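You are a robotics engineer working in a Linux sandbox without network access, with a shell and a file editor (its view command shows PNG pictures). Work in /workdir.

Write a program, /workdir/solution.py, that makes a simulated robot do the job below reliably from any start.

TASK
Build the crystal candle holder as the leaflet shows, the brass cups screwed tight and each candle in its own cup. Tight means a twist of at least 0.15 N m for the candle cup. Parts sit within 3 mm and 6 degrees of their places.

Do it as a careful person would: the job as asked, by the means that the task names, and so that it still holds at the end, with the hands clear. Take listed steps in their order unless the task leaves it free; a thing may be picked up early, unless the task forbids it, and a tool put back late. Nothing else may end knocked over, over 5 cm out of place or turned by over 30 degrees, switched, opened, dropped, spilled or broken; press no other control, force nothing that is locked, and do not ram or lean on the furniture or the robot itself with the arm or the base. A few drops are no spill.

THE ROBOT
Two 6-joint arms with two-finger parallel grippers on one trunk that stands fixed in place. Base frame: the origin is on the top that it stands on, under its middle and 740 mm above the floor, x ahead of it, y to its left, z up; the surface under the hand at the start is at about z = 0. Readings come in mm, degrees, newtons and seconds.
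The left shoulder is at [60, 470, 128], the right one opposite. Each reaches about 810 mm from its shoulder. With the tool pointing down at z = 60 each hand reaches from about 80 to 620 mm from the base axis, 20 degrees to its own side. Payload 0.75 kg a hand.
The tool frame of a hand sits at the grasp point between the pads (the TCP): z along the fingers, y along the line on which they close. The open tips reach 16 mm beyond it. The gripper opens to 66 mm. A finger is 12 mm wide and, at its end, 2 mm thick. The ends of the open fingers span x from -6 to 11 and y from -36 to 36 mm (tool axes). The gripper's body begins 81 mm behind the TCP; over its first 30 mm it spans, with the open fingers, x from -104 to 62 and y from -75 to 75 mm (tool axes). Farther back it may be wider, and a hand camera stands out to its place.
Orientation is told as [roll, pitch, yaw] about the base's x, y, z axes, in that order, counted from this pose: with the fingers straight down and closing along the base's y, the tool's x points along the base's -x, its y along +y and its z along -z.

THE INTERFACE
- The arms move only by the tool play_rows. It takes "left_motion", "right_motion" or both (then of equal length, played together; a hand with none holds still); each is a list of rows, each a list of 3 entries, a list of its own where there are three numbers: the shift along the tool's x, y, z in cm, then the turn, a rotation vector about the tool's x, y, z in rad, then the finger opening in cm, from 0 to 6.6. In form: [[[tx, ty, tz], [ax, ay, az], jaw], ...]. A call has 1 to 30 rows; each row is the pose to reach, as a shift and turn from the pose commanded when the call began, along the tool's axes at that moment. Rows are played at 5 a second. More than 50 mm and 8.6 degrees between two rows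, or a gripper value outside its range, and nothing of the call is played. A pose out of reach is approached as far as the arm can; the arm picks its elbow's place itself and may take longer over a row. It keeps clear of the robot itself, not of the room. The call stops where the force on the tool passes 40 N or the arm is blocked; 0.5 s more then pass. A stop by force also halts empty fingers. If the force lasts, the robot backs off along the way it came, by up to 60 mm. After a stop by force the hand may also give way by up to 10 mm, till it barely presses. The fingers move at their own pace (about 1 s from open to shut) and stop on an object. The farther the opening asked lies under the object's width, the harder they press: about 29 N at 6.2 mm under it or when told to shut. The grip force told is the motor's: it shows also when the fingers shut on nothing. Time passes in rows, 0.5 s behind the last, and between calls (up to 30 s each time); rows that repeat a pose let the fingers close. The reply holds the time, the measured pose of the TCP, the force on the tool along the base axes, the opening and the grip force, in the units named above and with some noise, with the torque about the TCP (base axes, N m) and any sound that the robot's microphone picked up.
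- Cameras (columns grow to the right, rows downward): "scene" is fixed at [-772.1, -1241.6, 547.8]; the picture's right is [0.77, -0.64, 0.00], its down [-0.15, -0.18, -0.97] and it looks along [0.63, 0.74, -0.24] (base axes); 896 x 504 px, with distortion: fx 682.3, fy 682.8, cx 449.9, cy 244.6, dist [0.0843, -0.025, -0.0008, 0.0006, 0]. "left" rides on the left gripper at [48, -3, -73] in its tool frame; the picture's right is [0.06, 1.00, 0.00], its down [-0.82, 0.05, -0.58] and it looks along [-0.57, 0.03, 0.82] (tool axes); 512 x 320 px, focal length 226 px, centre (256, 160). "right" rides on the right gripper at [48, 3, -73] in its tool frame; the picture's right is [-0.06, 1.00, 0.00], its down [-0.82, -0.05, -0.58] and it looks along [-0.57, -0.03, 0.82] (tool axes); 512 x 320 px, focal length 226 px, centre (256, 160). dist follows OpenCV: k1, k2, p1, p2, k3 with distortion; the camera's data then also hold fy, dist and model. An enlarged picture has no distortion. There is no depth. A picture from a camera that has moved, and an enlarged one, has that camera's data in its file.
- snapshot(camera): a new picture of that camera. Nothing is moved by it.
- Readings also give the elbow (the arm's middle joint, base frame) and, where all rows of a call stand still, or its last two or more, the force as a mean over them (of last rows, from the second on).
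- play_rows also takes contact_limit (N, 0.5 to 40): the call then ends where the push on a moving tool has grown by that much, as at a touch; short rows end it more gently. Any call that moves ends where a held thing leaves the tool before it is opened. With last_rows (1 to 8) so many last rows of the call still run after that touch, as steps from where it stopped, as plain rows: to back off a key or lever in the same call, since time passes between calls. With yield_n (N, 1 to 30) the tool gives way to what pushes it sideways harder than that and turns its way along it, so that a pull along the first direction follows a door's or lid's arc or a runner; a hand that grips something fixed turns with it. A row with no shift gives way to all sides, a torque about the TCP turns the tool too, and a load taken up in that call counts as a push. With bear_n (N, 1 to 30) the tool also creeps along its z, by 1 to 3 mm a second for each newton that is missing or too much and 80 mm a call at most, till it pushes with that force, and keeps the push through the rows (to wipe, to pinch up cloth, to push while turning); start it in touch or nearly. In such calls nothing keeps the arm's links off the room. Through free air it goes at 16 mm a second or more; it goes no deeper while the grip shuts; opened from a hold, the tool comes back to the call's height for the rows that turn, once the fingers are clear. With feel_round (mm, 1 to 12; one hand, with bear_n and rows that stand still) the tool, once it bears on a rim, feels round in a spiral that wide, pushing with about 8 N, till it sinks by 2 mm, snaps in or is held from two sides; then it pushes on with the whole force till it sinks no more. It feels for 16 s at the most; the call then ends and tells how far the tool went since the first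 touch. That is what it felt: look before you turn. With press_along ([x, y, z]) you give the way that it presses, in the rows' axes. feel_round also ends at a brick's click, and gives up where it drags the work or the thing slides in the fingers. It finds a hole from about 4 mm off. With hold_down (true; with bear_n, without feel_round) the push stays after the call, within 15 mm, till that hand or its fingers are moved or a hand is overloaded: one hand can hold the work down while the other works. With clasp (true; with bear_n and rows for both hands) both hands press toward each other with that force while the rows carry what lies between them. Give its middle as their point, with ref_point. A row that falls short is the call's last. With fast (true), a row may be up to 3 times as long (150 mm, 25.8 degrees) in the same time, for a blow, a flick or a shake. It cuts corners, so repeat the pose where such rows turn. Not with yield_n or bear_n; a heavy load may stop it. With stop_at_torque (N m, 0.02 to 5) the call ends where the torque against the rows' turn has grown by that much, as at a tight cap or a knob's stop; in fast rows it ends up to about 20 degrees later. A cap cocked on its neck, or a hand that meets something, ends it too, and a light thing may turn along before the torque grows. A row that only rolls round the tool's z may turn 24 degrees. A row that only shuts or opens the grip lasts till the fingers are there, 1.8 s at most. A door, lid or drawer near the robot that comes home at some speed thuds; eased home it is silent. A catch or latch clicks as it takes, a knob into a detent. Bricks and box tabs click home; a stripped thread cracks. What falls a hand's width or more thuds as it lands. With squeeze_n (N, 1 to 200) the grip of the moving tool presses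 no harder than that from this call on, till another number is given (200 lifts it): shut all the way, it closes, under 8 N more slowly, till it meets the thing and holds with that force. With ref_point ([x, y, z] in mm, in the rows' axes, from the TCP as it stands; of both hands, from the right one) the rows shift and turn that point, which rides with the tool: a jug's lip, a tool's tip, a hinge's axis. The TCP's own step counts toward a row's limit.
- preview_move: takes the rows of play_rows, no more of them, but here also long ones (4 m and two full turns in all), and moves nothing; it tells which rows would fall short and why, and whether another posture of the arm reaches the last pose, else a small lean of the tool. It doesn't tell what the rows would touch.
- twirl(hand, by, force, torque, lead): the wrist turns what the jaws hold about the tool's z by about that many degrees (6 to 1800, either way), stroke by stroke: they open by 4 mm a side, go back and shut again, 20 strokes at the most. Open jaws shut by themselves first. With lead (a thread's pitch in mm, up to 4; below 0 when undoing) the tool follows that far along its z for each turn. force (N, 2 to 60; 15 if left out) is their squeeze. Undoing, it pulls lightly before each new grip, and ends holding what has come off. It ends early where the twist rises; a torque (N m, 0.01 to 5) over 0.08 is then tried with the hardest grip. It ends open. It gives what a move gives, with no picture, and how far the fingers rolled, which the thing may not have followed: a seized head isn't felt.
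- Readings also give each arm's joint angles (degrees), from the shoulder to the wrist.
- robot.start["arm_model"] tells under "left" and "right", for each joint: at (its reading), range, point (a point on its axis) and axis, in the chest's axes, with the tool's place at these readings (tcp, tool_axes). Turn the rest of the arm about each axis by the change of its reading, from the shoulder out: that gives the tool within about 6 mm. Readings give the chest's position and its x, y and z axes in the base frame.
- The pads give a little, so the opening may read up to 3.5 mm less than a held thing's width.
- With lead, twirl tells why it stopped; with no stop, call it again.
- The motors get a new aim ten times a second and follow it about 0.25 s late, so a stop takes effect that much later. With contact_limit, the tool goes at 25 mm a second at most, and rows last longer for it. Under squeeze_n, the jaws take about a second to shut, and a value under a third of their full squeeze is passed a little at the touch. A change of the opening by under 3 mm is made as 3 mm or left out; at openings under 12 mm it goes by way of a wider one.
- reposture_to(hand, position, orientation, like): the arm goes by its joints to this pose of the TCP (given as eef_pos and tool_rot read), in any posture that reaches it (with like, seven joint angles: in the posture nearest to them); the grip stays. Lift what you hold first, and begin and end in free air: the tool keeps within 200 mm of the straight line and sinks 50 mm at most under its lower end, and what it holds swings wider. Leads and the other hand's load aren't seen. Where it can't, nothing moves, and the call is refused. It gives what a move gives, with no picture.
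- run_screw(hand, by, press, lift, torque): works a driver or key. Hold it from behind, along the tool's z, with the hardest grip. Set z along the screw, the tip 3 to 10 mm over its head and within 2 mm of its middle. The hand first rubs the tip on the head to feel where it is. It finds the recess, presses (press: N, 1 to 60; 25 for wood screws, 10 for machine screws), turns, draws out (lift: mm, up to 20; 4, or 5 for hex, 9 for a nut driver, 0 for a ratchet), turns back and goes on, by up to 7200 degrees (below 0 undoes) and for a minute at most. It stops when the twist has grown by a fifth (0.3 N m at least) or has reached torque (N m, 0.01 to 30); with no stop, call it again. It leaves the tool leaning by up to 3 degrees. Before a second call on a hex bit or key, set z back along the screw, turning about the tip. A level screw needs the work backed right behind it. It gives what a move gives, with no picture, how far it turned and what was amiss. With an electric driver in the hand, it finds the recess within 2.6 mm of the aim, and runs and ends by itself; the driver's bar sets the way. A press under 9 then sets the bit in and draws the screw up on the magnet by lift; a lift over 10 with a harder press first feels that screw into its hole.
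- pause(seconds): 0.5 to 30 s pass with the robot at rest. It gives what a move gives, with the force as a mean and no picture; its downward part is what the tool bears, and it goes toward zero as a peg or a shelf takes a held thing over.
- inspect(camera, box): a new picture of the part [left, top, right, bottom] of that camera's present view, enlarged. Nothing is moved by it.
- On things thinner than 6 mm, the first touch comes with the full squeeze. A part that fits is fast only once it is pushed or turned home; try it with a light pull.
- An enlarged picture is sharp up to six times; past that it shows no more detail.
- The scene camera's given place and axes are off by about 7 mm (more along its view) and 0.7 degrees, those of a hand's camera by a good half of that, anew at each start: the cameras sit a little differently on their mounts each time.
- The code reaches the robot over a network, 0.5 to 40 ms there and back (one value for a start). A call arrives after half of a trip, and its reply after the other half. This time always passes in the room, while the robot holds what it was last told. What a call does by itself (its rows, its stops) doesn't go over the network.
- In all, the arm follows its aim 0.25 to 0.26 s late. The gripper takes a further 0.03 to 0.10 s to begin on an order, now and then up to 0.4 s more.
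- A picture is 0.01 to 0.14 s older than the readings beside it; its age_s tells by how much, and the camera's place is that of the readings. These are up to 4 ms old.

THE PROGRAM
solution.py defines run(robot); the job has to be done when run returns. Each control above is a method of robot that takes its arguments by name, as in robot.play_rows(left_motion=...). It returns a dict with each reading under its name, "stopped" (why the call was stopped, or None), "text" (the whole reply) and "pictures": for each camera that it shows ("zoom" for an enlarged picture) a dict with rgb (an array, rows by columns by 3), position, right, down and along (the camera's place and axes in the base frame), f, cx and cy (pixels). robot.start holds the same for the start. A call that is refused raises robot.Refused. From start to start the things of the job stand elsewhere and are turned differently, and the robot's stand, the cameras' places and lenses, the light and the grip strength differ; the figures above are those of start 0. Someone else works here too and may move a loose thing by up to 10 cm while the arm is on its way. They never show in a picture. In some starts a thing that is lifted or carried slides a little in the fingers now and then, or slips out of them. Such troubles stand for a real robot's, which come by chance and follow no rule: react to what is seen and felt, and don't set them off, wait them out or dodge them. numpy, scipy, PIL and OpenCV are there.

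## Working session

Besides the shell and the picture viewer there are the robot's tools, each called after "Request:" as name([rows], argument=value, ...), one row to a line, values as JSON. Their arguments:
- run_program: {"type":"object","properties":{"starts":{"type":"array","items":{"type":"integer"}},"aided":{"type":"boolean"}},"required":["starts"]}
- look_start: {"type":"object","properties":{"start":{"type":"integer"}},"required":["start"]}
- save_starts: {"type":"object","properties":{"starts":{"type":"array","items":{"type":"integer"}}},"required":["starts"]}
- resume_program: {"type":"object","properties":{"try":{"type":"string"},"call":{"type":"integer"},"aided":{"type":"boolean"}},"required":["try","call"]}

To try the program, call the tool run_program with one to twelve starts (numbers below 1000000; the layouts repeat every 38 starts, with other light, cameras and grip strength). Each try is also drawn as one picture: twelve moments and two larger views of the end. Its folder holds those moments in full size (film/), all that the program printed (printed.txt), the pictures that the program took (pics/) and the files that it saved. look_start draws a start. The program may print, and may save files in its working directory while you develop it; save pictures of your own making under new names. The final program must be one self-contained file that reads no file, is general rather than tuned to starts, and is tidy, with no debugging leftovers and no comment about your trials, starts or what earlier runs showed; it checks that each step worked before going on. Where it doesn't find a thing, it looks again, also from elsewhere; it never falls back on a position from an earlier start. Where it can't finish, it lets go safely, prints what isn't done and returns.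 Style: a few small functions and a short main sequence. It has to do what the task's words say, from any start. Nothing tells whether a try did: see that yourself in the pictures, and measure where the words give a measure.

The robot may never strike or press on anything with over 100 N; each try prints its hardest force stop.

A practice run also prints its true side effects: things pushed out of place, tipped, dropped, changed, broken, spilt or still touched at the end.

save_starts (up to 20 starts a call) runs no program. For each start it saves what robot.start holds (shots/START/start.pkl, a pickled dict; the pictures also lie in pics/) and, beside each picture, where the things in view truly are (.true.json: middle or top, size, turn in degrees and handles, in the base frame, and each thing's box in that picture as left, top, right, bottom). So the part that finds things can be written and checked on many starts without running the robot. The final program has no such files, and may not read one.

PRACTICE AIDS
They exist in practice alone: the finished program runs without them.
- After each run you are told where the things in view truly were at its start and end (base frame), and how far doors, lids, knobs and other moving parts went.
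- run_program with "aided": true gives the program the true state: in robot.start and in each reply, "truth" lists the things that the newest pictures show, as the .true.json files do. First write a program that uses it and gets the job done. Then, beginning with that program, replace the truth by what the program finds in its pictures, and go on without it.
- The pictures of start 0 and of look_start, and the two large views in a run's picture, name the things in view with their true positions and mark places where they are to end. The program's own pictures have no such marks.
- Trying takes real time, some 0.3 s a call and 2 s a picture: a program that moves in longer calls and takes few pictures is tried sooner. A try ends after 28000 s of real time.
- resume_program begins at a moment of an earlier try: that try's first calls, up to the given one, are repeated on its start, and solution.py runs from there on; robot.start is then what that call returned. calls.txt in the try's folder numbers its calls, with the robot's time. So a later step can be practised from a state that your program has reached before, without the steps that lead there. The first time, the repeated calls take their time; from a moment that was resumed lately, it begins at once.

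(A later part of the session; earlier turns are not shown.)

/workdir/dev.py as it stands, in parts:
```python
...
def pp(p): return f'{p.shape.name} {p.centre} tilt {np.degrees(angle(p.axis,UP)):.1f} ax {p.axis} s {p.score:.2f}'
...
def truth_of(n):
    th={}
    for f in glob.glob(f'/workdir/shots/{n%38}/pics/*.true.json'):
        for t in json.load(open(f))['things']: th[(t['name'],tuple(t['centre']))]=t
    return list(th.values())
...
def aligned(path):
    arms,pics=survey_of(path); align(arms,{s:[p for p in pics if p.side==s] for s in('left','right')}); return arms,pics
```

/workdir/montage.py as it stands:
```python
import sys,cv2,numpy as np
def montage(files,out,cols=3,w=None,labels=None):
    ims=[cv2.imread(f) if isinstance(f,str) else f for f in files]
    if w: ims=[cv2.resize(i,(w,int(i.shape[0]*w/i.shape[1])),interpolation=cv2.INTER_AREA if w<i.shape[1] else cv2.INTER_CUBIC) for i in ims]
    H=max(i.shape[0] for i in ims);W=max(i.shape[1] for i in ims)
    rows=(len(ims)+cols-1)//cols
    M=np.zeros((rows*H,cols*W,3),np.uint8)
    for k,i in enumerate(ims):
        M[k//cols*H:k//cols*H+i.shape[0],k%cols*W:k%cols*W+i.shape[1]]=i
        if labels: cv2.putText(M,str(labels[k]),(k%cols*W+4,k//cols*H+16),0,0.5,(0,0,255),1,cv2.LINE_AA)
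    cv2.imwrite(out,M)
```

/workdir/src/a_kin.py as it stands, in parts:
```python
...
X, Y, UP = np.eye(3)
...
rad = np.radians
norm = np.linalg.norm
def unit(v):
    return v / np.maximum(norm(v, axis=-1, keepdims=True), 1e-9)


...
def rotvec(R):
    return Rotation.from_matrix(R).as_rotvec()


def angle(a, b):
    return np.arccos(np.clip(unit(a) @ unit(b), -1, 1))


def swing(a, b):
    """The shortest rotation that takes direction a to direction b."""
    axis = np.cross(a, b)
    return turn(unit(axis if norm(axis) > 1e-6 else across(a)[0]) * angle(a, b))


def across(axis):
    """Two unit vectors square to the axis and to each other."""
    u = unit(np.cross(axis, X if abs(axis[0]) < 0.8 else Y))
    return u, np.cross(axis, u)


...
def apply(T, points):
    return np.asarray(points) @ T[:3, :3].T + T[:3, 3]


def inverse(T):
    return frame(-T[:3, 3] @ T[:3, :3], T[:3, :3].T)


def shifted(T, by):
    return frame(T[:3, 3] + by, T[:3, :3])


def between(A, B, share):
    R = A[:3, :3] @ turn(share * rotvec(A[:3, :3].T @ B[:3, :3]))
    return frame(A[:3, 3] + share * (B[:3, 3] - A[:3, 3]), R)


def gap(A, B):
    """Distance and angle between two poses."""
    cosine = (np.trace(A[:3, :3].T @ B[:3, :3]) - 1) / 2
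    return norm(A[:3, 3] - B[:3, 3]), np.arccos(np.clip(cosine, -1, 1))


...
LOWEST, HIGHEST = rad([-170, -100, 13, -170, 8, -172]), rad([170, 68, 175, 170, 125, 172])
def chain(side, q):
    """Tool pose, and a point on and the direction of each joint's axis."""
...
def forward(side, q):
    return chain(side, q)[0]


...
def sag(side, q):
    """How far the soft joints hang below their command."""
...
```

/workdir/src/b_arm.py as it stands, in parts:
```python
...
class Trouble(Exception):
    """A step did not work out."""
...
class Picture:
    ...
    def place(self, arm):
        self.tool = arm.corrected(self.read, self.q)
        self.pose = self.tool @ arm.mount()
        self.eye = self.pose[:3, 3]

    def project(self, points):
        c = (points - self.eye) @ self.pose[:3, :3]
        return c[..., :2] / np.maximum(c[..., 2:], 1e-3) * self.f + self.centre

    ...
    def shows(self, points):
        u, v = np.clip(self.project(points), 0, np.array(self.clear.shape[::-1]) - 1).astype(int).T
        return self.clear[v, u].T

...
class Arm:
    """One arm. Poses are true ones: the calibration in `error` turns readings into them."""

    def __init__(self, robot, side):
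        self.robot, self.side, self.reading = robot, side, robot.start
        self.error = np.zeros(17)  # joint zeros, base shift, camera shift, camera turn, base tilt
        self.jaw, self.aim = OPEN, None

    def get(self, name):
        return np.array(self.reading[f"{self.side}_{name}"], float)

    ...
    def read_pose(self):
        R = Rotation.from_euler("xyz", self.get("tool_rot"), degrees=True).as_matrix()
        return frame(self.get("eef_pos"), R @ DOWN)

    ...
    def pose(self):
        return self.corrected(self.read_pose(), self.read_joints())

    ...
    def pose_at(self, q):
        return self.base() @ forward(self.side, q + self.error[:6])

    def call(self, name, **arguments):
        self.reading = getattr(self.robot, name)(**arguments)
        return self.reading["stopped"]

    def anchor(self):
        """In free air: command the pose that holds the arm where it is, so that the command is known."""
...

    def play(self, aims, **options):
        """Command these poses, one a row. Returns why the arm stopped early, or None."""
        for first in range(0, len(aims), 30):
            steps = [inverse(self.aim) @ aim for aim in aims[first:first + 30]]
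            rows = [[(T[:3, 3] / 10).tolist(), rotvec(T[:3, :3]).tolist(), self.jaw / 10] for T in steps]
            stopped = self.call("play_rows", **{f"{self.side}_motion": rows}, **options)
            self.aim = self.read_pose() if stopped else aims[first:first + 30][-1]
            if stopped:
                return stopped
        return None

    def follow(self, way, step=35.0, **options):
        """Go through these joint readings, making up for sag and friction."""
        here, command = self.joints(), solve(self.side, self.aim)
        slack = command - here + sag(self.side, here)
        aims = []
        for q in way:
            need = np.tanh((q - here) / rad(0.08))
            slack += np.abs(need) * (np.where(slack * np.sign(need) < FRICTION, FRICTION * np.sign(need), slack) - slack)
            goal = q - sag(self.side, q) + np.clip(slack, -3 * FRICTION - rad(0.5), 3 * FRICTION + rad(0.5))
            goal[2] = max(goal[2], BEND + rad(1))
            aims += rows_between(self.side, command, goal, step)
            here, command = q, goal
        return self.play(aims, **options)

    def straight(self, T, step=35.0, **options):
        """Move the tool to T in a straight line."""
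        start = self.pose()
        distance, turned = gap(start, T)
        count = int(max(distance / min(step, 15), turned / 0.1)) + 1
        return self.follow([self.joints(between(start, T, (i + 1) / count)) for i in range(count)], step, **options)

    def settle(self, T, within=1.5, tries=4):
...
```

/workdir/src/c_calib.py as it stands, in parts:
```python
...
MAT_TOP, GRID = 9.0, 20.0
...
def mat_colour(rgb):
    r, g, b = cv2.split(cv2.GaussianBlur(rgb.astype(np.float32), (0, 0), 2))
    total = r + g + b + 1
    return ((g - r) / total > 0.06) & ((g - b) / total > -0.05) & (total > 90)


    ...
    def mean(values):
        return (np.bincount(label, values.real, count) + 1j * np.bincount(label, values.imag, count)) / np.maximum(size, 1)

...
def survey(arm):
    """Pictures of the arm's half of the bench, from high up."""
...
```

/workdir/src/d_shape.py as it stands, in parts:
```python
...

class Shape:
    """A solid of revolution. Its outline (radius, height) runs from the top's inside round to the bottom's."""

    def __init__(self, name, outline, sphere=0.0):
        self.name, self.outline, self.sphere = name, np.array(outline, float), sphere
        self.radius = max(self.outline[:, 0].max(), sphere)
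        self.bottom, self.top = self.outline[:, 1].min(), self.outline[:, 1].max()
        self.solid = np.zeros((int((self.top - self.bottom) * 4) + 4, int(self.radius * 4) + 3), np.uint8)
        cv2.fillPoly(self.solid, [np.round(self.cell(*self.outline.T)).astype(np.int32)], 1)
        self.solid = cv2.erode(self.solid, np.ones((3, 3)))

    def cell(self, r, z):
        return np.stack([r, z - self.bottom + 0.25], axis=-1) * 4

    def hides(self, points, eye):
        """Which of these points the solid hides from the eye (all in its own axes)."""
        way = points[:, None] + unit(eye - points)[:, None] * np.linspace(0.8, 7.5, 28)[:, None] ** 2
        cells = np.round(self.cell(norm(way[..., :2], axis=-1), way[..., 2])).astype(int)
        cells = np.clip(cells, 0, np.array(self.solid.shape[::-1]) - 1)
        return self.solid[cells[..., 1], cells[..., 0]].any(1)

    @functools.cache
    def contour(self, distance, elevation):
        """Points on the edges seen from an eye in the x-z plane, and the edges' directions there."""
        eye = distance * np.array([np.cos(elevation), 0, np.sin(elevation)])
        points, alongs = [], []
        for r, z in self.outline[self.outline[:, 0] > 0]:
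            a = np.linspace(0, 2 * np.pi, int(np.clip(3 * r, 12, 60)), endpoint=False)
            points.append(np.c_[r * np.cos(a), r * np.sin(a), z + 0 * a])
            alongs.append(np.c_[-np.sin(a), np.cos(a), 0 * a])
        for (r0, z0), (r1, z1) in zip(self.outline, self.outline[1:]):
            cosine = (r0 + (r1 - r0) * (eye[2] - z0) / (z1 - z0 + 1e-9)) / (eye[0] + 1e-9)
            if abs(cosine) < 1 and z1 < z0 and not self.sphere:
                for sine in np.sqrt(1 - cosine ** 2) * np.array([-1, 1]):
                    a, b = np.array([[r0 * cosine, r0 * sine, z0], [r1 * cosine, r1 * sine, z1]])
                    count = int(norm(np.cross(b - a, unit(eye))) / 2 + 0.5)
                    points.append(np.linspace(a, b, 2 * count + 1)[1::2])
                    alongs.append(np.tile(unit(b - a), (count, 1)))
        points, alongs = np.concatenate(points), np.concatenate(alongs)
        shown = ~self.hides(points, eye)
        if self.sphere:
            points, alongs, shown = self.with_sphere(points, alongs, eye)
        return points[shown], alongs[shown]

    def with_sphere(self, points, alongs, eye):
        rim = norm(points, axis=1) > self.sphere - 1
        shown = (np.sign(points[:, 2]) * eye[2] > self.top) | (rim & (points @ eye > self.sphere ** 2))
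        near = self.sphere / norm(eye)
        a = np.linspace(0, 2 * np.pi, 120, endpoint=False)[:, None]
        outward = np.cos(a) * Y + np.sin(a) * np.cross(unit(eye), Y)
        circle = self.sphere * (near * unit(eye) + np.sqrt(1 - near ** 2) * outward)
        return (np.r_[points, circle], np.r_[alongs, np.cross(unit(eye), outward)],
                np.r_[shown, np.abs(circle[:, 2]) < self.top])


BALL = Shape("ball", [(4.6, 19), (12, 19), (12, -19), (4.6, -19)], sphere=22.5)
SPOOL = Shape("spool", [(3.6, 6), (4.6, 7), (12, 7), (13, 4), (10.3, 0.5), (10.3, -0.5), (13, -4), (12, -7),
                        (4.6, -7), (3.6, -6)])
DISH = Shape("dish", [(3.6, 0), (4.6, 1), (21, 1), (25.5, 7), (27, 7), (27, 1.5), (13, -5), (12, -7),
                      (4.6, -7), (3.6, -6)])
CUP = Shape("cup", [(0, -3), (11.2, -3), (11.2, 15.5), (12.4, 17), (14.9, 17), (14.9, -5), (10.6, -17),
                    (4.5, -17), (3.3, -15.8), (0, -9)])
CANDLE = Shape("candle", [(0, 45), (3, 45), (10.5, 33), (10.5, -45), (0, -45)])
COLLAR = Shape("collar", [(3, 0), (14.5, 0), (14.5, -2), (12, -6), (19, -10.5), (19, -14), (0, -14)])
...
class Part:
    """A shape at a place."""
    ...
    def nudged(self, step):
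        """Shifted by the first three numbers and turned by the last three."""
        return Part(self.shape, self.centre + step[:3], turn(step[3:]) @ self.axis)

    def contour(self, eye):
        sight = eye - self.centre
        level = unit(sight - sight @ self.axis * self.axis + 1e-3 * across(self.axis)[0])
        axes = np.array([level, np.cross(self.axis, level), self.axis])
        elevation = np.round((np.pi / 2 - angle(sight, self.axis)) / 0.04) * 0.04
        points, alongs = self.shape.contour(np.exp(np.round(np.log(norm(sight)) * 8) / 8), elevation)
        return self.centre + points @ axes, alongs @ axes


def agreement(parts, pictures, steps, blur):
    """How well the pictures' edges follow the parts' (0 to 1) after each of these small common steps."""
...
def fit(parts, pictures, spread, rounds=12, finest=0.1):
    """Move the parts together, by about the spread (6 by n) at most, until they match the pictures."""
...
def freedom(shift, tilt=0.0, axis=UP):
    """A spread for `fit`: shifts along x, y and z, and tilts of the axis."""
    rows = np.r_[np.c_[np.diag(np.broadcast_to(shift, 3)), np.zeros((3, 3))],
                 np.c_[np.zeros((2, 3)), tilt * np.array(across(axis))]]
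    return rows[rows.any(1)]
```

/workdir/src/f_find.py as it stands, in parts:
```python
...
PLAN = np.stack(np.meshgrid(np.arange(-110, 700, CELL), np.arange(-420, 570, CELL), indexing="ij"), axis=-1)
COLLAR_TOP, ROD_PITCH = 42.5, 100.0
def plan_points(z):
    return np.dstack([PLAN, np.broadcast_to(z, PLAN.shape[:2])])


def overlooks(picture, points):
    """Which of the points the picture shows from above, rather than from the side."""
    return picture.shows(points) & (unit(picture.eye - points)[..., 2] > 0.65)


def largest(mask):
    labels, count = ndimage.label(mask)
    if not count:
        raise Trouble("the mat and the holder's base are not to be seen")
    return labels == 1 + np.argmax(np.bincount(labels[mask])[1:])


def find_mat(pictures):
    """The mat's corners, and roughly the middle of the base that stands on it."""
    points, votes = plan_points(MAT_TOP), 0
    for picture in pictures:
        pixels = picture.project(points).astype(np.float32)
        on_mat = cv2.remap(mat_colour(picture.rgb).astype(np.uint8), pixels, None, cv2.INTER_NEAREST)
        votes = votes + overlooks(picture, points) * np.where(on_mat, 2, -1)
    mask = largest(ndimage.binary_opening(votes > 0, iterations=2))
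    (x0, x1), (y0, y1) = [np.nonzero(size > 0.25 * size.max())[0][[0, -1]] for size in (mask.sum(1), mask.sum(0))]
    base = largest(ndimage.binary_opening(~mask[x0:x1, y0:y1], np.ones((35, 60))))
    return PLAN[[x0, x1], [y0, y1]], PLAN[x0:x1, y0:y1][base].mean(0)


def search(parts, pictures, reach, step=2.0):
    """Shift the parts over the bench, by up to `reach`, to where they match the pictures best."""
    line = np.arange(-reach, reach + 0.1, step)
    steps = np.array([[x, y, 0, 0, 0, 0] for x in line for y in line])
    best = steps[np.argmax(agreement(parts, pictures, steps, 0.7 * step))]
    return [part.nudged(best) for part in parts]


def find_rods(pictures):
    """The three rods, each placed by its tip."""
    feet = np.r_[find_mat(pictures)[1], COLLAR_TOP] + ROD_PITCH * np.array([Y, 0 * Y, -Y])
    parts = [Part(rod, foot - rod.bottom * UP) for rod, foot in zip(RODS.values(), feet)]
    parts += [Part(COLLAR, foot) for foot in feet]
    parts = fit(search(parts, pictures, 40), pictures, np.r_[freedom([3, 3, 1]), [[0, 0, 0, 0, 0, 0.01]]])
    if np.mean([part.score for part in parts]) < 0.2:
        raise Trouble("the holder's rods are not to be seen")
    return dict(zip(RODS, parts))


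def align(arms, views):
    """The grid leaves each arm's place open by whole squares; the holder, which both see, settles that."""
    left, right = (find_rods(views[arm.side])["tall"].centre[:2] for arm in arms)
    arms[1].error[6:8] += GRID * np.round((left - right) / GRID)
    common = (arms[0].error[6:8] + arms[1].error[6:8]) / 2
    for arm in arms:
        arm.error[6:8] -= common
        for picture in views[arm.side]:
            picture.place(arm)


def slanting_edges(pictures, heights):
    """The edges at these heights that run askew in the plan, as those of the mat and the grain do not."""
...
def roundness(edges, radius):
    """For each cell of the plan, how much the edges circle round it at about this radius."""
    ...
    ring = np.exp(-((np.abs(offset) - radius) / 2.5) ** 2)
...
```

```bash
cd /workdir; python - <<'E'
s=open('src/b_arm.py').read()
s=s.replace('''    def __init__(self, robot, side):
        self.robot, self.side, self.reading = robot, side, robot.start
''','''    reading = None  # the robot's last reply, which tells of both arms

    def __init__(self, robot, side):
        self.robot, self.side, Arm.reading = robot, side, robot.start
''')
s=s.replace('''        self.reading = getattr(self.robot, name)(**arguments)
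''','''        Arm.reading = getattr(self.robot, name)(**arguments)
''')
s=s.replace('''    def play(self, aims, **options):
        """Command these poses, one a row. Returns why the arm stopped early, or None."""
        for first in range(0, len(aims), 30):
            steps = [inverse(self.aim) @ aim for aim in aims[first:first + 30]]
            rows = [[(T[:3, 3] / 10).tolist(), rotvec(T[:3, :3]).tolist(), self.jaw / 10] for T in steps]
            stopped = self.call("play_rows", **{f"{self.side}_motion": rows}, **options)
            self.aim = self.read_pose() if stopped else aims[first:first + 30][-1]
            if stopped:
                return stopped
        return None
''','''    def rows(self, aims):
        steps = [inverse(self.aim) @ aim for aim in aims]
        rows = [[(T[:3, 3] / 10).tolist(), rotvec(T[:3, :3]).tolist(), self.jaw / 10] for T in steps]
        return {f"{self.side}_motion": rows}

    def play(self, aims, **options):
        """Command these poses, one a row."""
        for first in range(0, len(aims), 30):
            stopped = self.call("play_rows", **self.rows(aims[first:first + 30]), **options)
            self.aim = aims[first:first + 30][-1]
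            if stopped or "out of reach" in self.reading["text"]:
                self.anchor()
                raise Trouble(f"the {self.side} arm was stopped: {stopped or 'out of reach'}")

    def may_go(self, way):
        """Whether the robot, which keeps clear of its own body, would go through these joint readings."""
        way = [way[i] for i in np.unique(np.linspace(0, len(way) - 1, 30).astype(int))]
        aims = [forward(self.side, q - sag(self.side, q)) for q in way]
        return "every row is in reach" in self.robot.preview_move(**self.rows(aims))["text"]
''')
s=s.replace('''        return self.play(aims, **options)

    def straight''','''        self.play(aims, **options)

    def straight''')
s=s.replace('''        start = self.pose()
        distance, turned = gap(start, T)
        count = int(max(distance / min(step, 15), turned / 0.1)) + 1
        return self.follow([self.joints(between(start, T, (i + 1) / count)) for i in range(count)], step, **options)
''','''        self.follow(self.line(self.pose(), T, min(step, 15)), step, **options)

    def line(self, A, B, step=15.0):
        distance, turned = gap(A, B)
        count = int(max(distance / step, turned / 0.1)) + 1
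        return [self.joints(between(A, B, (i + 1) / count)) for i in range(count)]
''')
open('src/b_arm.py','w').write(s)
E
cat > src/e_room.py <<'E'


# ---------------------------------------------------------------- keeping clear of things

def block(centre, half, radius=0.0, R=np.eye(3)):
    """A box, widened in its own plan by a radius: with no half sizes in x and y, a cylinder."""
    return np.r_[centre, half, radius, R.ravel()]


def box(low, high):
    return block(np.add(low, high) / 2, np.subtract(high, low) / 2)


def envelope(part):
    shape = part.shape
    middle = part.centre + part.axis * (shape.top + shape.bottom) / 2
    return block(middle, [0, 0, (shape.top - shape.bottom) / 2], shape.radius, swing(UP, part.axis))


def distances(points, blocks):
    """How far each point lies outside the nearest block."""
    nearest = np.full(points.shape[:-1], np.inf)
    for b in blocks:
        x, y, z = np.moveaxis(np.abs((points - b[:3]) @ b[7:].reshape(3, 3)) - b[3:6], -1, 0)
        flat = np.hypot(np.maximum(x, 0), np.maximum(y, 0)) + np.minimum(np.maximum(x, y), 0) - b[6]
        outside = np.hypot(np.maximum(flat, 0), np.maximum(z, 0)) + np.minimum(np.maximum(flat, z), 0)
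        nearest = np.minimum(nearest, outside)
    return nearest


def hand_spheres(jaw, held=None):
    """Spheres (x, y, z, radius in the tool's axes) that cover the hand and what it holds."""
    finger = [(-3.5, 3.5, 1.5, 13.5, 2.5), (-5, 5.5, 4, 6, 4), (-7.5, 8, 7.5, -5, 6), (-10, 11, 11, -16, 8),
              (-13, 15, 14, -28, 10), (-14, 18, 17, -42, 12), (-10, 12, 17, -58, 13), (-10, 12, 17, -74, 13)]
    spheres = [(x, side * (jaw / 2 + y), z, r) for *xs, y, z, r in finger for x in xs for side in (-1, 1)]
    spheres += [(x, y, -92, 13) for x in (-11, 11) for y in np.linspace(-63, 63, 9)]
    spheres += [(0, 0, z, 32) for z in (-115, -150, -190)] + [(52, 0, -84, 15), (32, 0, -87, 7)]
    spheres += [(x, y, z, 17) for x, z in ((-102, -112), (-80, -122)) for y in (-10, 10)]
    spheres += [(-55, 0, -130, 18), (-30, 0, -95, 10)]
    if held:
        u, v = across(held.axis)
        ring = [0 * u] + [held.shape.radius * (np.cos(a) * u + np.sin(a) * v) for a in np.arange(8) * np.pi / 4]
        levels = np.linspace(held.shape.bottom, held.shape.top, 3)
        spheres += [(*(held.centre + z * held.axis + out), 0) for z in levels for out in ring]
    return np.array(spheres, float)


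def clearances(arm, way, spheres, blocks):
    """For each of these joint readings, the room left round the fingertips and round the rest of the arm."""
    centres = []
    for q in way:
        tool, joints, _ = chain(arm.side, q + arm.error[:6])
        centres.append(np.r_[apply(tool, spheres[:, :3]), np.linspace(joints[2], joints[3], 8)])
    room = distances(apply(arm.base(), centres), blocks) - np.r_[spheres[:, 3], 50, np.full(7, 32)]
    return room[:, :8].min(1), room[:, 8:].min(1)


def joint_room(q):
    """How far, in degrees, the joints are from the ends of their ranges."""
    return np.degrees(np.minimum(q - LOWEST, HIGHEST - q).min(axis=-1))


def spaced(corners):
    """Joint readings close to each other along straight pieces."""
    reach = np.array([550, 600, 450, 220, 220, 120])
    return np.concatenate([np.linspace(a, b, int(norm((b - a) * reach) / 15) + 2) for a, b in zip(corners, corners[1:])])


def routes(arm, goal, spheres, blocks, margin=22.0):
    """Clear ways to the goal (joint readings), each given by its corners: first the plain ones."""
    start, random = arm.joints(), np.random.default_rng(0)
    ends = np.minimum(*clearances(arm, [start, goal], spheres, blocks)) - 2

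    def raised(q, lift, scatter):
        return arm.joints(shifted(arm.pose_at(q), lift * UP)) + random.normal(size=6) * scatter

    plain = sorted(itertools.product((0, 50, 110, 180, 260), repeat=2), key=sum)
    wild = [(*random.uniform(0, 260, 2), rad(scatter)) for scatter in np.linspace(3, 25, 300)]
    for first, last, scatter in [(*lifts, 0) for lifts in plain] + wild:
        corners = np.clip([raised(start, first, scatter), raised(goal, last, scatter)], LOWEST + 0.05, HIGHEST - 0.02)
        way = spaced([start, *corners, goal])
        gone = np.r_[0, np.cumsum(norm(np.diff([forward(arm.side, q)[:3, 3] for q in way], axis=0), axis=1))]
        needed = np.minimum(margin, np.minimum(ends[0] + 0.15 * gone, ends[1] + 0.15 * (gone[-1] - gone)))
        if np.all(np.minimum(*clearances(arm, way, spheres, blocks)) > needed):
            yield [start, *corners, goal]
E
python - <<'E'
s=open('/workdir/src/f_find.py').read()
i=s.index('def find_mat'); j=s.index('def search')
s=s[:i]+'''def find_mat(pictures):
    """The mat's corners, and roughly the middles of the base and the candle rack that stand on it."""
    points, votes = plan_points(MAT_TOP), 0
    for picture in pictures:
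        pixels = picture.project(points).astype(np.float32)
        on_mat = cv2.remap(mat_colour(picture.rgb).astype(np.uint8), pixels, None, cv2.INTER_NEAREST)
        votes = votes + overlooks(picture, points) * np.where(on_mat, 2, -1)
    mask = largest(ndimage.binary_opening(votes > 0, iterations=2))
    (x0, x1), (y0, y1) = [np.nonzero(size > 0.25 * size.max())[0][[0, -1]] for size in (mask.sum(1), mask.sum(0))]
    covered, places = ~mask[x0:x1, y0:y1], PLAN[x0:x1, y0:y1]
    base = largest(ndimage.binary_opening(covered, np.ones((35, 60))))
    rack = largest(ndimage.binary_opening(covered & ~ndimage.binary_dilation(base, iterations=10), np.ones((14, 45))))
    return PLAN[[x0, x1], [y0, y1]], places[base].mean(0), places[rack].mean(0)


'''+s[j:]
s=s.replace('''def find_rods(pictures):
    """The three rods, each placed by its tip."""
    feet = np.r_[find_mat(pictures)[1], COLLAR_TOP]''','''def find_rods(pictures, base):
    """The three rods, each placed by its tip."""
    feet = np.r_[base, COLLAR_TOP]''')
s=s.replace('''    left, right = (find_rods(views[arm.side])["tall"].centre[:2] for arm in arms)
''','''    left, right = (find_rods(own, find_mat(own)[1])["tall"].centre[:2] for own in (views[arm.side] for arm in arms))
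''')
s=s.replace('raise Trouble("the mat and the holder\'s base are not to be seen")','raise Trouble("the mat, the base or the rack is not to be seen")')
s+='''

def brassiness(pictures, heights):
    """For each cell of the plan, how much yellower than the bench the pictures are at these heights."""
    points, total, count = plan_points(heights), 0, 0
    for picture in pictures:
        seen, pixels = overlooks(picture, points), picture.project(points).astype(np.float32)
        r, g, b = cv2.split(np.log(cv2.remap(cv2.blur(picture.rgb, (5, 5)), pixels, None, cv2.INTER_LINEAR) + 15.0))
        wood = seen & (r > g + 0.05)
        if wood.sum() > 500:
            total, count = total + seen * np.clip(g - b - np.median((g - b)[wood]), 0, 0.5), count + seen
    return cv2.GaussianBlur(total / np.maximum(count, 1), (0, 0), 3)


def peaks(strength, least):
    """The places in the plan where the strength peaks, strongest first."""
    peak = (strength == ndimage.maximum_filter(strength, 15)) & (strength > least)
    return PLAN[peak][np.argsort(-strength[peak])]


def level(mat, place):
    return MAT_TOP * np.all((place > mat[0]) & (place < mat[1]), axis=-1)


def leaning(azimuth, tilt):
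    return np.array([np.cos(azimuth) * np.sin(tilt), np.sin(azimuth) * np.sin(tilt), np.cos(tilt)])


def resting(shape, place, axis, ground):
    r, z = shape.outline.T
    height = np.max(r * norm(axis[:2]) - z * axis[2])
    if shape.sphere and abs(axis[2]) * shape.sphere < shape.top:
        height = shape.sphere
    return Part(shape, np.r_[place, ground + height], axis)


def ways_to_lie(shape, place, mat):
    """Upright, on its side, or leaning off the mat's edge."""
    ground = level(mat, place)
    tilts = {BALL: (55, 90), SPOOL: (90,), CUP: (90,)}.get(shape, ())
    azimuths = {tilt: range(0, 180 if tilt == 90 and shape is not CUP else 360, 30) for tilt in tilts}
    ways = [resting(shape, place, leaning(rad(a), rad(tilt)), ground) for tilt in tilts for a in azimuths[tilt]]
    for azimuth in rad([0, 90, 180, 270]):
        out = leaning(azimuth, np.pi / 2)[:2] * shape.radius
        if level(mat, place - out) > level(mat, place + out):
            ways += [resting(shape, place, leaning(azimuth, tilt), 0) for tilt in rad([14, 26, 38])]
    return [resting(shape, place, UP, ground)] + ways


def examine(shapes, place, mat, pictures, reach=12):
    """The part that best explains what the pictures show near this place."""
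    def merit(part):
        return part.score + 0.03 * (part.axis[2] == 1)

    rough = [search([way], pictures, reach)[0] for shape in shapes for way in ways_to_lie(shape, place, mat)]
    fine = [fit([part], pictures, freedom([1.5, 1.5, 2.5], 0.15 * (part.axis[2] < 1), part.axis), rounds=8)[0]
            for part in sorted(rough, key=merit)[-3:]]
    return max(fine, key=merit)


def find_loose(pictures, mat, vacant):
    """All balls, spools, dishes and cups that seem to lie in the vacant cells of the plan, likeliest first."""
    def at(place, shapes):
        return examine(shapes, place, mat, [p for p in pictures if overlooks(p, np.r_[place, 20.0][None])[0]])

    ground = level(mat, PLAN)
    parts = [at(place, [CUP]) for place in peaks(brassiness(pictures, ground + 17) * vacant, 0.16)[:5]]
    high, low = slanting_edges(pictures, ground + 19), slanting_edges(pictures, ground + 14)
    strength = np.max([1.3 * roundness(high, 22.5), roundness(high, 16), roundness(low, 13)], axis=0)
    others = [at(place, [BALL, SPOOL, DISH]) for place in peaks(strength * vacant, 0.06)[:32]]
    for part in sorted(others, key=lambda part: -part.score):
        if all(norm(part.centre - p.centre) > 0.8 * (part.shape.radius + p.shape.radius) for p in parts):
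            parts.append(part)
    return sorted(parts, key=lambda part: -part.score)


def find_candles(pictures, rack):
    """The candles in the rack, by colour."""
    row = [Part(CANDLE, np.r_[rack, 59.0] + 45 * n * Y) for n in (-1, 0, 1)]
    row = [fit([candle], pictures, freedom([1.5, 1.5, 1]))[0] for candle in search(row, pictures, 30)]
    tints = []
    for candle in row:
        spots = [(p, candle.centre + 25 * UP) for p in pictures if overlooks(p, candle.centre[None] + 25 * UP)[0]]
        colours = np.array([p.rgb[tuple(p.project(spot)[::-1].astype(int))] for p, spot in spots]) + 1.0
        tints.append(np.median(np.log(colours[:, 0] / colours[:, 1])))
    return dict(zip(("green", "cream", "pink"), (row[i] for i in np.argsort(tints)))), tints
'''
s=s.replace('''    best = steps[np.argmax(agreement(parts, pictures, steps, 0.7 * step))]
    return [part.nudged(best) for part in parts]
''','''    scores = agreement(parts, pictures, steps, 0.7 * step)
    return [Part(part.shape, part.centre + steps[scores.argmax(), :3], part.axis, scores.max()) for part in parts]
''')
open('/workdir/src/f_find.py','w').write(s)
E
cat > t2.py <<'E'
from dev import *
for n in map(int,sys.argv[1:]):
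    arms,pics=aligned(f'runs/014_start{n}/survey.pkl')
    t0=time.time()
    mat,base,rack=find_mat(pics); mid=find_rods(pics,base)['tall'].centre
    T=truth_of(n); gc=[t for t in T if t['name']=='green candle'][0]['centre']; d=np.r_[mid[:2]-np.array(gc[:2])-[130,82],0]
    C,tints=find_candles(pics,rack); print('start',n,rack-d[:2],np.array(tints),{k:(c.centre-d,round(float(c.score),2)) for k,c in C.items()})
    x,y=np.moveaxis(PLAN,-1,0)
    off=(np.hypot(x,y)<60)|(np.hypot(x-60,np.abs(y)-470)<115)|((np.abs(x-mid[0])<55)&(np.abs(y-mid[1])<160))|((np.abs(x-mid[0]+130)<32)&(np.abs(y-mid[1]+82)<82))|((x>mid[0]+115)&(np.abs(y-mid[1])<200))|(x>mid[0]+310)
    L=find_loose(pics,mat,~off)
    for sh,k in((BALL,6),(SPOOL,3),(DISH,3),(CUP,3)):
      for i,f in enumerate([f for f in L if f.shape is sh][:k+1]):
        tt=min(T,key=lambda t:norm(np.array(t['centre'])+d-f.centre)); e=f.centre-d-tt['centre']
        if i>=k or f.score<.25 or f.axis[2]<1 or (norm(e)<20 and (norm(e)>2 or tt['tilt'])): print('  ' if i<k else '  x',f.shape.name,(f.centre-d).round(),f'{np.degrees(angle(f.axis,UP)):.0f} {f.score:.2f}',(f"   <== {tt['name']} {tt['tilt']} {e}" if norm(e)<20 else ''))
    print([sum(f.shape is s for f in L) for s in(BALL,SPOOL,DISH,CUP)],time.time()-t0)
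E
python t2.py 0 12 23 > o0.txt & python t2.py 3 13 27 > o1.txt; wait; cat o0.txt o1.txt
```

```text
start 0 [217.96 -56.9 ] [ 0.   -0.14  0.09] {'green': (array([219.86, -56.91,  59.74]), 0.23), 'cream': (array([ 219.86, -102.03,   61.72]), 0.27), 'pink': (array([219.89, -11.93,  61.88]), 0.27)}
   ball [236. 424.  20.] 87 0.31 
   ball [-90. 428.  21.] 63 0.29 
   ball [433. 375.  17.] 0 0.27    <== crystal ball 0 [ 0.24 -1.27 -2.48]
   ball [91. 61. 19.] 0 0.22    <== crystal ball 0 [-0.07 -0.31 -0.41]
  x ball [109. 229.  19.] 0 0.21    <== crystal ball 0 [-0.49  0.01 -0.09]
   spool [167. 204.  12.] 34 0.37    <== spool spacer 33 [-0.13  0.41  0.43]
  x spool [160. 512.   9.] 94 0.19 
   cup [ 343. -320.   15.] 91 0.40    <== candle cup 90 [-0.09  0.11 -0.36]
   cup [ 417. -321.   14.] 90 0.39 
[11, 11, 3, 3] 42.52465009689331
start 3 [116.29 -57.01] [-0.01 -0.16  0.13] {'green': (array([119.91, -56.85,  59.69]), 0.26), 'cream': (array([ 120.04, -102.07,   61.74]), 0.32), 'pink': (array([119.98, -12.04,  60.71]), 0.26)}
   ball [377. 402.  20.] 93 0.29    <== crystal ball 0 [-0.36  0.63  1.01]
   ball [129. 573.  25.] 71 0.27 
   ball [-63. 207.  20.] 54 0.26    <== crystal ball 0 [ 1.78 -0.1   1.33]
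  x ball [198. 392.  16.] 83 0.20    <== crystal ball 0 [ 0.76  0.44 -2.56]
   spool [351. 259.  12.] 81 0.18    <== spool spacer 90 [-9.3  -8.24 -0.11]
  x spool [161. 521.  15.] 72 0.17 
   dish [  67. -275.   12.] 32 0.47    <== drip dish 32 [-0.25  0.3   0.38]
   cup [ 138. -319.   15.] 85 0.25 
[12, 12, 3, 3] 42.05687689781189
start 13 [218.84 -57.43] [-0.02 -0.17  0.17] {'green': (array([219.82, -56.74,  60.1 ]), 0.24), 'cream': (array([ 219.86, -101.93,   60.83]), 0.26), 'pink': (array([219.82, -11.94,  61.92]), 0.28)}
   ball [-90. 427.  20.] 66 0.35 
  x ball [302. 435.  17.] 98 0.19    <== crystal ball 0 [ 0.12 -0.77 -2.07]
  x spool [ 124. -381.   14.] 90 0.23 
   dish [ 280. -297.   13.] 34 0.49    <== drip dish 34 [-0.25 -1.1   0.37]
   dish [ 163. -205.   12.] 24 0.46    <== drip dish 25 [0.03 0.37 0.53]
[13, 11, 3, 3] 11.283174276351929
start 27 [217.91 -57.25] [ 0.   -0.18  0.18] {'green': (array([219.89, -56.89,  59.42]), 0.24), 'cream': (array([ 219.99, -101.96,   61.39]), 0.28), 'pink': (array([219.93, -12.08,  61.73]), 0.26)}
   ball [329. 416.  18.] 91 0.32    <== crystal ball 0 [ 0.07 -0.82 -0.62]
   ball [196. 397.  22.] 62 0.30    <== crystal ball 119 [-0.09 -0.05  0.2 ]
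   ball [149. 553.  24.] 102 0.20 
  x ball [183. 528.  19.] 96 0.18 
  x spool [511. 242.   8.] 113 0.19 
  x dish [ 197. -240.    8.] 0 0.08 
[13, 12, 4, 3] 11.439236879348755Traceback (most recent call last):
  File "/workdir/t2.py", line 3, in <module>
    arms,pics=aligned(f'runs/014_start{n}/survey.pkl')
              ~~~~~~~^^^^^^^^^^^^^^^^^^^^^^^^^^^^^^^^^
  File "/workdir/dev.py", line 45, in aligned
    arms,pics=survey_of(path); align(arms,{s:[p for p in pics if p.side==s] for s in('left','right')}); return arms,pics
                               ~~~~~^^^^^^^^^^^^^^^^^^^^^^^^^^^^^^^^^^^^^^^^^^^^^^^^^^^^^^^^^^^^^^^^^^
  File "/workdir/src/f_find.py", line 62, in align
    left, right = (find_rods(own, find_mat(own)[1])["tall"].centre[:2] for own in (views[arm.side] for arm in arms))
    ^^^^^^^^^^^
  File "/workdir/src/f_find.py", line 62, in <genexpr>
    left, right = (find_rods(own, find_mat(own)[1])["tall"].centre[:2] for own in (views[arm.side] for arm in arms))
                                  ~~~~~~~~^^^^^
  File "/workdir/src/f_find.py", line 37, in find_mat
    rack = largest(ndimage.binary_opening(covered & ~ndimage.binary_dilation(base, iterations=10), np.ones((14, 45))))
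  File "/workdir/src/f_find.py", line 22, in largest
    raise Trouble("the mat, the base or the rack is not to be seen")
dev.Trouble: the mat, the base or the rack is not to be seen
```

```bash
cd /workdir; sed -i '1i import os;os.environ["OMP_NUM_THREADS"]=os.environ["OPENBLAS_NUM_THREADS"]="1"' dev.py; echo 'cv2.setNumThreads(1)
def crops(pics,c,r=35,size=200,parts=None,k=6):
    out=[]
    for p in sorted(pics,key=lambda p:-unit(p.eye-c)[2]):
        if p.shows(np.array([c]))[0] and len(out)<k:
            u,v=p.project(np.array(c,float)); h=p.f*r/norm(p.eye-c); s=size/2/h
            out.append(cv2.warpAffine(draw(p,parts or [],.9),np.array([[s,0,size/2-s*u],[0,s,size/2-s*v]]),(size,size),flags=cv2.INTER_CUBIC))
    return out+[np.zeros((size,size,3),np.uint8)]*(k-len(out))' >> dev.py
cat > t.py <<'E'
from dev import *
ims=[]
for n,cs in ((3,[(360,267,13),(138,-319,15),(198,392,19)]),(27,[(196,397,22),(329,416,19)]),(0,[(220,-57,80)])):
    arms,pics=aligned(f'runs/014_start{n}/survey.pkl')
    mat,base,rack=find_mat(pics); mid=find_rods(pics,base)['tall'].centre
    T=truth_of(n); gc=[t for t in T if t['name']=='green candle'][0]['centre']; d=np.r_[mid[:2]-np.array(gc[:2])-[130,82],0]
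    for c in cs: ims+=crops(pics,d+c,35 if n else 60,size=240,parts=[] if n else [Part(CANDLE,d+[220,-57,59])])
montage(ims,'v/m.png',cols=6)
E
python t.py
```

```text
(no output)
```

View /workdir/v/m.png

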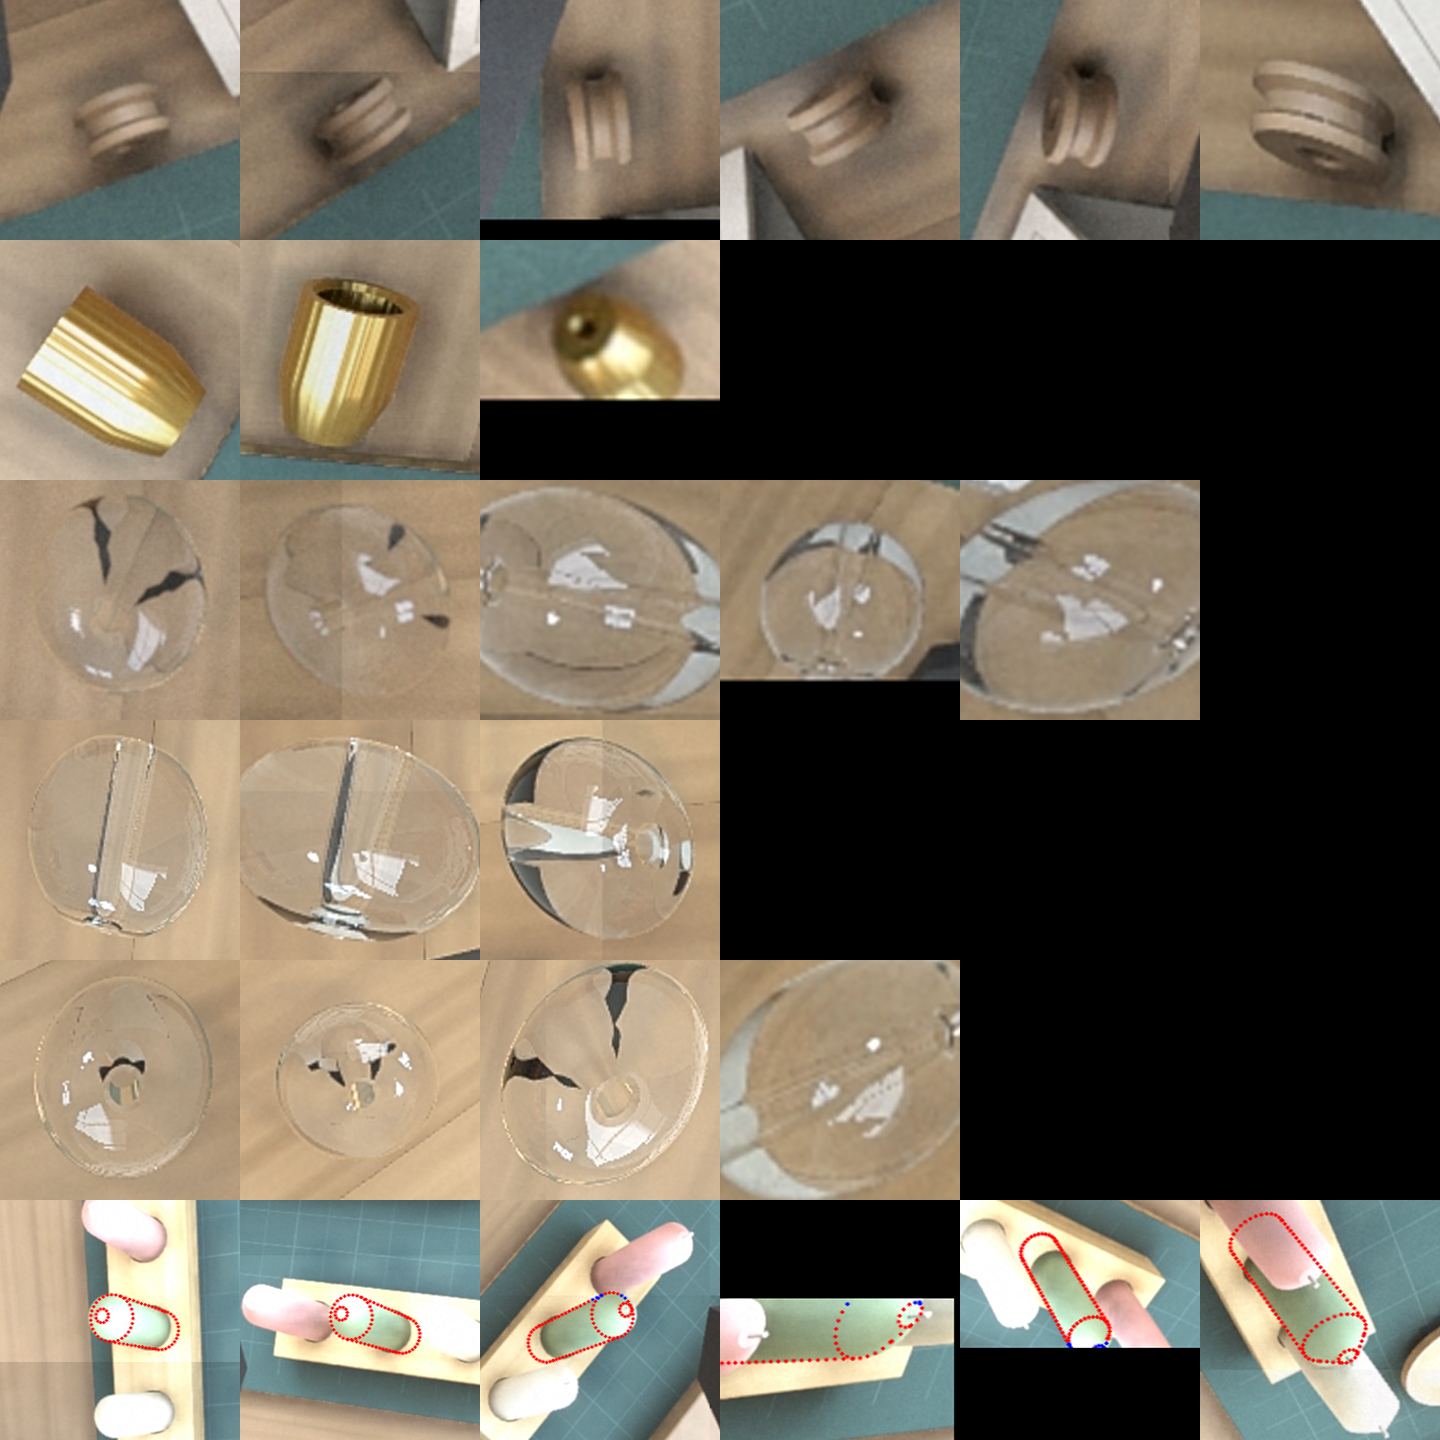

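```bash
cd /workdir; python - <<'E'
s=open('src/d_shape.py').read()
i=s.index('class Shape'); j=s.index('BALL = Shape')
s=s[:i]+'''class Shape:
    """A solid of revolution. Its outline (radius, height) runs from the top's inside round to the bottom's."""

    def __init__(self, name, outline, smooth=False):
        self.name, self.outline, self.smooth = name, np.array(outline, float), smooth
        self.radius, self.top = self.outline.max(0)
        self.bottom = self.outline[:, 1].min()
        self.solid = np.zeros((int((self.top - self.bottom) * 4) + 4, int(self.radius * 4) + 3), np.uint8)
        cv2.fillPoly(self.solid, [np.round(self.cell(*self.outline.T)).astype(np.int32)], 1)
        self.solid = cv2.erode(self.solid, np.ones((3, 3)))

    def cell(self, r, z):
        return np.stack([r, z - self.bottom + 0.25], axis=-1) * 4

    def hides(self, points, eye):
        """Which of these points the solid hides from the eye (all in its own axes)."""
        way = points[:, None] + unit(eye - points)[:, None] * np.linspace(0.8, 7.5, 28)[:, None] ** 2
        cells = np.round(self.cell(norm(way[..., :2], axis=-1), way[..., 2])).astype(int)
        cells = np.clip(cells, 0, np.array(self.solid.shape[::-1]) - 1)
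        return self.solid[cells[..., 1], cells[..., 0]].any(1)

    @functools.cache
    def contour(self, distance, elevation):
        """Points on the edges seen from an eye in the x-z plane, each with the edge's direction (n by 6)."""
        return self.edges(distance * np.array([np.cos(elevation), 0, np.sin(elevation)]))

    def edges(self, eye):
        pieces = [flanks(a, b, eye) for a, b in itertools.pairwise(self.outline) if b[1] < a[1]]
        for i in np.nonzero(self.outline[:, 0])[0]:
            circle = ring(*self.outline[i])
            if self.smooth:
                circle = circle[faces(circle, *self.outline[i - 1:i + 1], eye) != faces(circle, *self.outline[i:i + 2], eye)]
            pieces.append(circle)
        edges = np.concatenate(pieces)
        return edges[~self.hides(edges[:, :3], eye)]


class Ball(Shape):
    """A glass ball with two flats and a bore: its silhouette and the bore are what shows."""

    def edges(self, eye):
        near, a = self.radius / norm(eye), np.linspace(0, 2 * np.pi, 120, endpoint=False)[:, None]
        outward = np.cos(a) * Y + np.sin(a) * np.cross(unit(eye), Y)
        circle = np.c_[self.radius * (near * unit(eye) + np.sqrt(1 - near ** 2) * outward), np.cross(unit(eye), outward)]
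        flats = np.r_[ring(*self.outline[0]), ring(*self.outline[-1])]
        rims = (np.sign(flats[:, 2]) * eye[2] > self.top) != (flats[:, :3] @ eye > self.radius ** 2)
        return np.r_[circle[np.abs(circle[:, 2]) < self.top], flats[rims], flanks((3.6, 18), (3.6, -18), eye),
                     ring(4.6, self.top), ring(4.6, self.bottom)]


def ring(r, z):
    a = np.linspace(0, 2 * np.pi, int(np.clip(3 * r, 12, 60)), endpoint=False)
    return np.c_[r * np.cos(a), r * np.sin(a), z + 0 * a, -np.sin(a), np.cos(a), 0 * a]


def faces(circle, a, b, eye):
    """Where on this circle the cone from outline point a to b is turned toward the eye."""
    normals = (a[1] - b[1]) * unit(circle[:, :3] * [1, 1, 0]) + (b[0] - a[0]) * UP
    return (normals * (eye - circle[:, :3])).sum(1) > 0


def flanks(a, b, eye):
    """The two straight silhouette lines of the cone from outline point a to b."""
    cosine = (a[0] + (b[0] - a[0]) * (eye[2] - a[1]) / (b[1] - a[1])) / (eye[0] + 1e-9)
    if abs(cosine) >= 1:
        return np.zeros((0, 6))
    start, end = (np.array([r * cosine, r * np.sqrt(1 - cosine ** 2), z]) for r, z in (a, b))
    count = int(norm(np.cross(end - start, unit(eye))) / 2 + 0.5)
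    line = np.c_[np.linspace(start, end, 2 * count + 1)[1::2], np.tile(unit(end - start), (count, 1))]
    return np.r_[line, line * [1, -1, 1, 1, -1, 1]]


'''+s[j:]
s=s.replace('''BALL = Shape("ball", [(4.6, 19), (12, 19), (12, -19), (4.6, -19)], sphere=22.5)''','''BALL = Ball("ball", [(12, 19), (22.5, 0), (12, -19)])''')
s=s.replace('''(10.5, -45), (0, -45)])''','''(10.5, -45), (0, -45)], smooth=True)''')
s=s.replace('''        points, alongs = self.shape.contour(np.exp(np.round(np.log(norm(sight)) * 8) / 8), elevation)
        return self.centre + points @ axes, alongs @ axes''','''        edges = self.shape.contour(np.exp(np.round(np.log(norm(sight)) * 8) / 8), elevation)
        return self.centre + edges[:, :3] @ axes, edges[:, 3:] @ axes''')
open('src/d_shape.py','w').write(s)
s=open('src/f_find.py').read()
s=s.replace('''    if shape.sphere and abs(axis[2]) * shape.sphere < shape.top:
        height = shape.sphere
''','''    if shape is BALL and abs(axis[2]) * shape.radius < shape.top:
        height = shape.radius
''')
open('src/f_find.py','w').write(s)
E
cat > t.py <<'E'
from dev import *
ims=[]
for n,cs in ((3,[(SPOOL,360,267,13),(CUP,138,-319,15),(BALL,198,392,19)]),(27,[(BALL,196,397,22),(BALL,329,416,19)])):
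    arms,pics=aligned(f'runs/014_start{n}/survey.pkl')
    mat,base,rack=find_mat(pics); mid=find_rods(pics,base)['tall'].centre
    T=truth_of(n); gc=[t for t in T if t['name']=='green candle'][0]['centre']; d=np.r_[mid[:2]-np.array(gc[:2])-[130,82],0]
    for sh,*c in cs:
        P=[p for p in pics if overlooks(p,(d+c)[None])[0]]
        R=sorted([search([w],P,4)[0] for w in ways_to_lie(sh,(d+c)[:2],mat)],key=lambda p:-p.score)
        print([(round(np.degrees(angle(r.axis,UP))),round(float(r.score),2)) for r in R])
        f=examine([sh],(d+c)[:2],mat,P,4); print(pp(f),f.centre-d-c)
        ims+=crops(pics,d+c,35 if sh is not SPOOL else 22,size=240,parts=[f])
montage(ims,'v/m.png',cols=6)
E
python t.py
```

```text
[(90, 0.19), (0, 0.14), (90, 0.1), (90, 0.1), (90, -0.01), (90, -0.01), (90, -0.02)]
spool [361.49 269.82  12.22] tilt 89.3 ax [1.   0.08 0.01] s 0.25 [-0.51  0.16 -0.78]
[(90, 0.35), (90, 0.34), (90, 0.34), (90, 0.32), (90, 0.26), (0, 0.25), (90, 0.25), (90, 0.25), (90, 0.23), (90, 0.23), (90, 0.22), (90, 0.22), (90, 0.17)]
cup [ 144.7  -314.69   15.24] tilt 89.3 ax [-0.08 -1.    0.01] s 0.43 [4.7  1.65 0.24]
[(0, 0.2), (55, 0.14), (55, 0.14), (55, 0.14), (55, 0.14), (90, 0.13), (55, 0.13), (55, 0.13), (55, 0.13), (90, 0.13), (55, 0.13), (90, 0.12), (55, 0.12), (55, 0.12), (90, 0.12), (90, 0.11), (55, 0.11), (90, 0.11), (55, 0.1)]
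ball [199.73 395.1   16.33] tilt 0.0 ax [0. 0. 1.] s 0.18 [-0.28  0.43 -2.67]
[(55, 0.35), (90, 0.34), (55, 0.31), (55, 0.3), (90, 0.3), (55, 0.3), (55, 0.3), (90, 0.29), (55, 0.29), (55, 0.27), (55, 0.27), (55, 0.26), (0, 0.26), (55, 0.26), (55, 0.25), (90, 0.25), (90, 0.24), (90, 0.23), (55, 0.23)]
ball [189.22 398.26  22.08] tilt 62.7 ax [-0.03 -0.89  0.46] s 0.29 [-0.12  0.04  0.08]
[(0, 0.34), (90, 0.26), (55, 0.26), (90, 0.26), (55, 0.26), (55, 0.26), (55, 0.25), (55, 0.25), (90, 0.25), (55, 0.25), (55, 0.24), (55, 0.24), (55, 0.24), (55, 0.24), (90, 0.24), (90, 0.23), (55, 0.23), (90, 0.23), (55, 0.23)]
ball [322.35 417.25  18.31] tilt 0.0 ax [0. 0. 1.] s 0.25 [ 0.01  0.03 -0.69]
```

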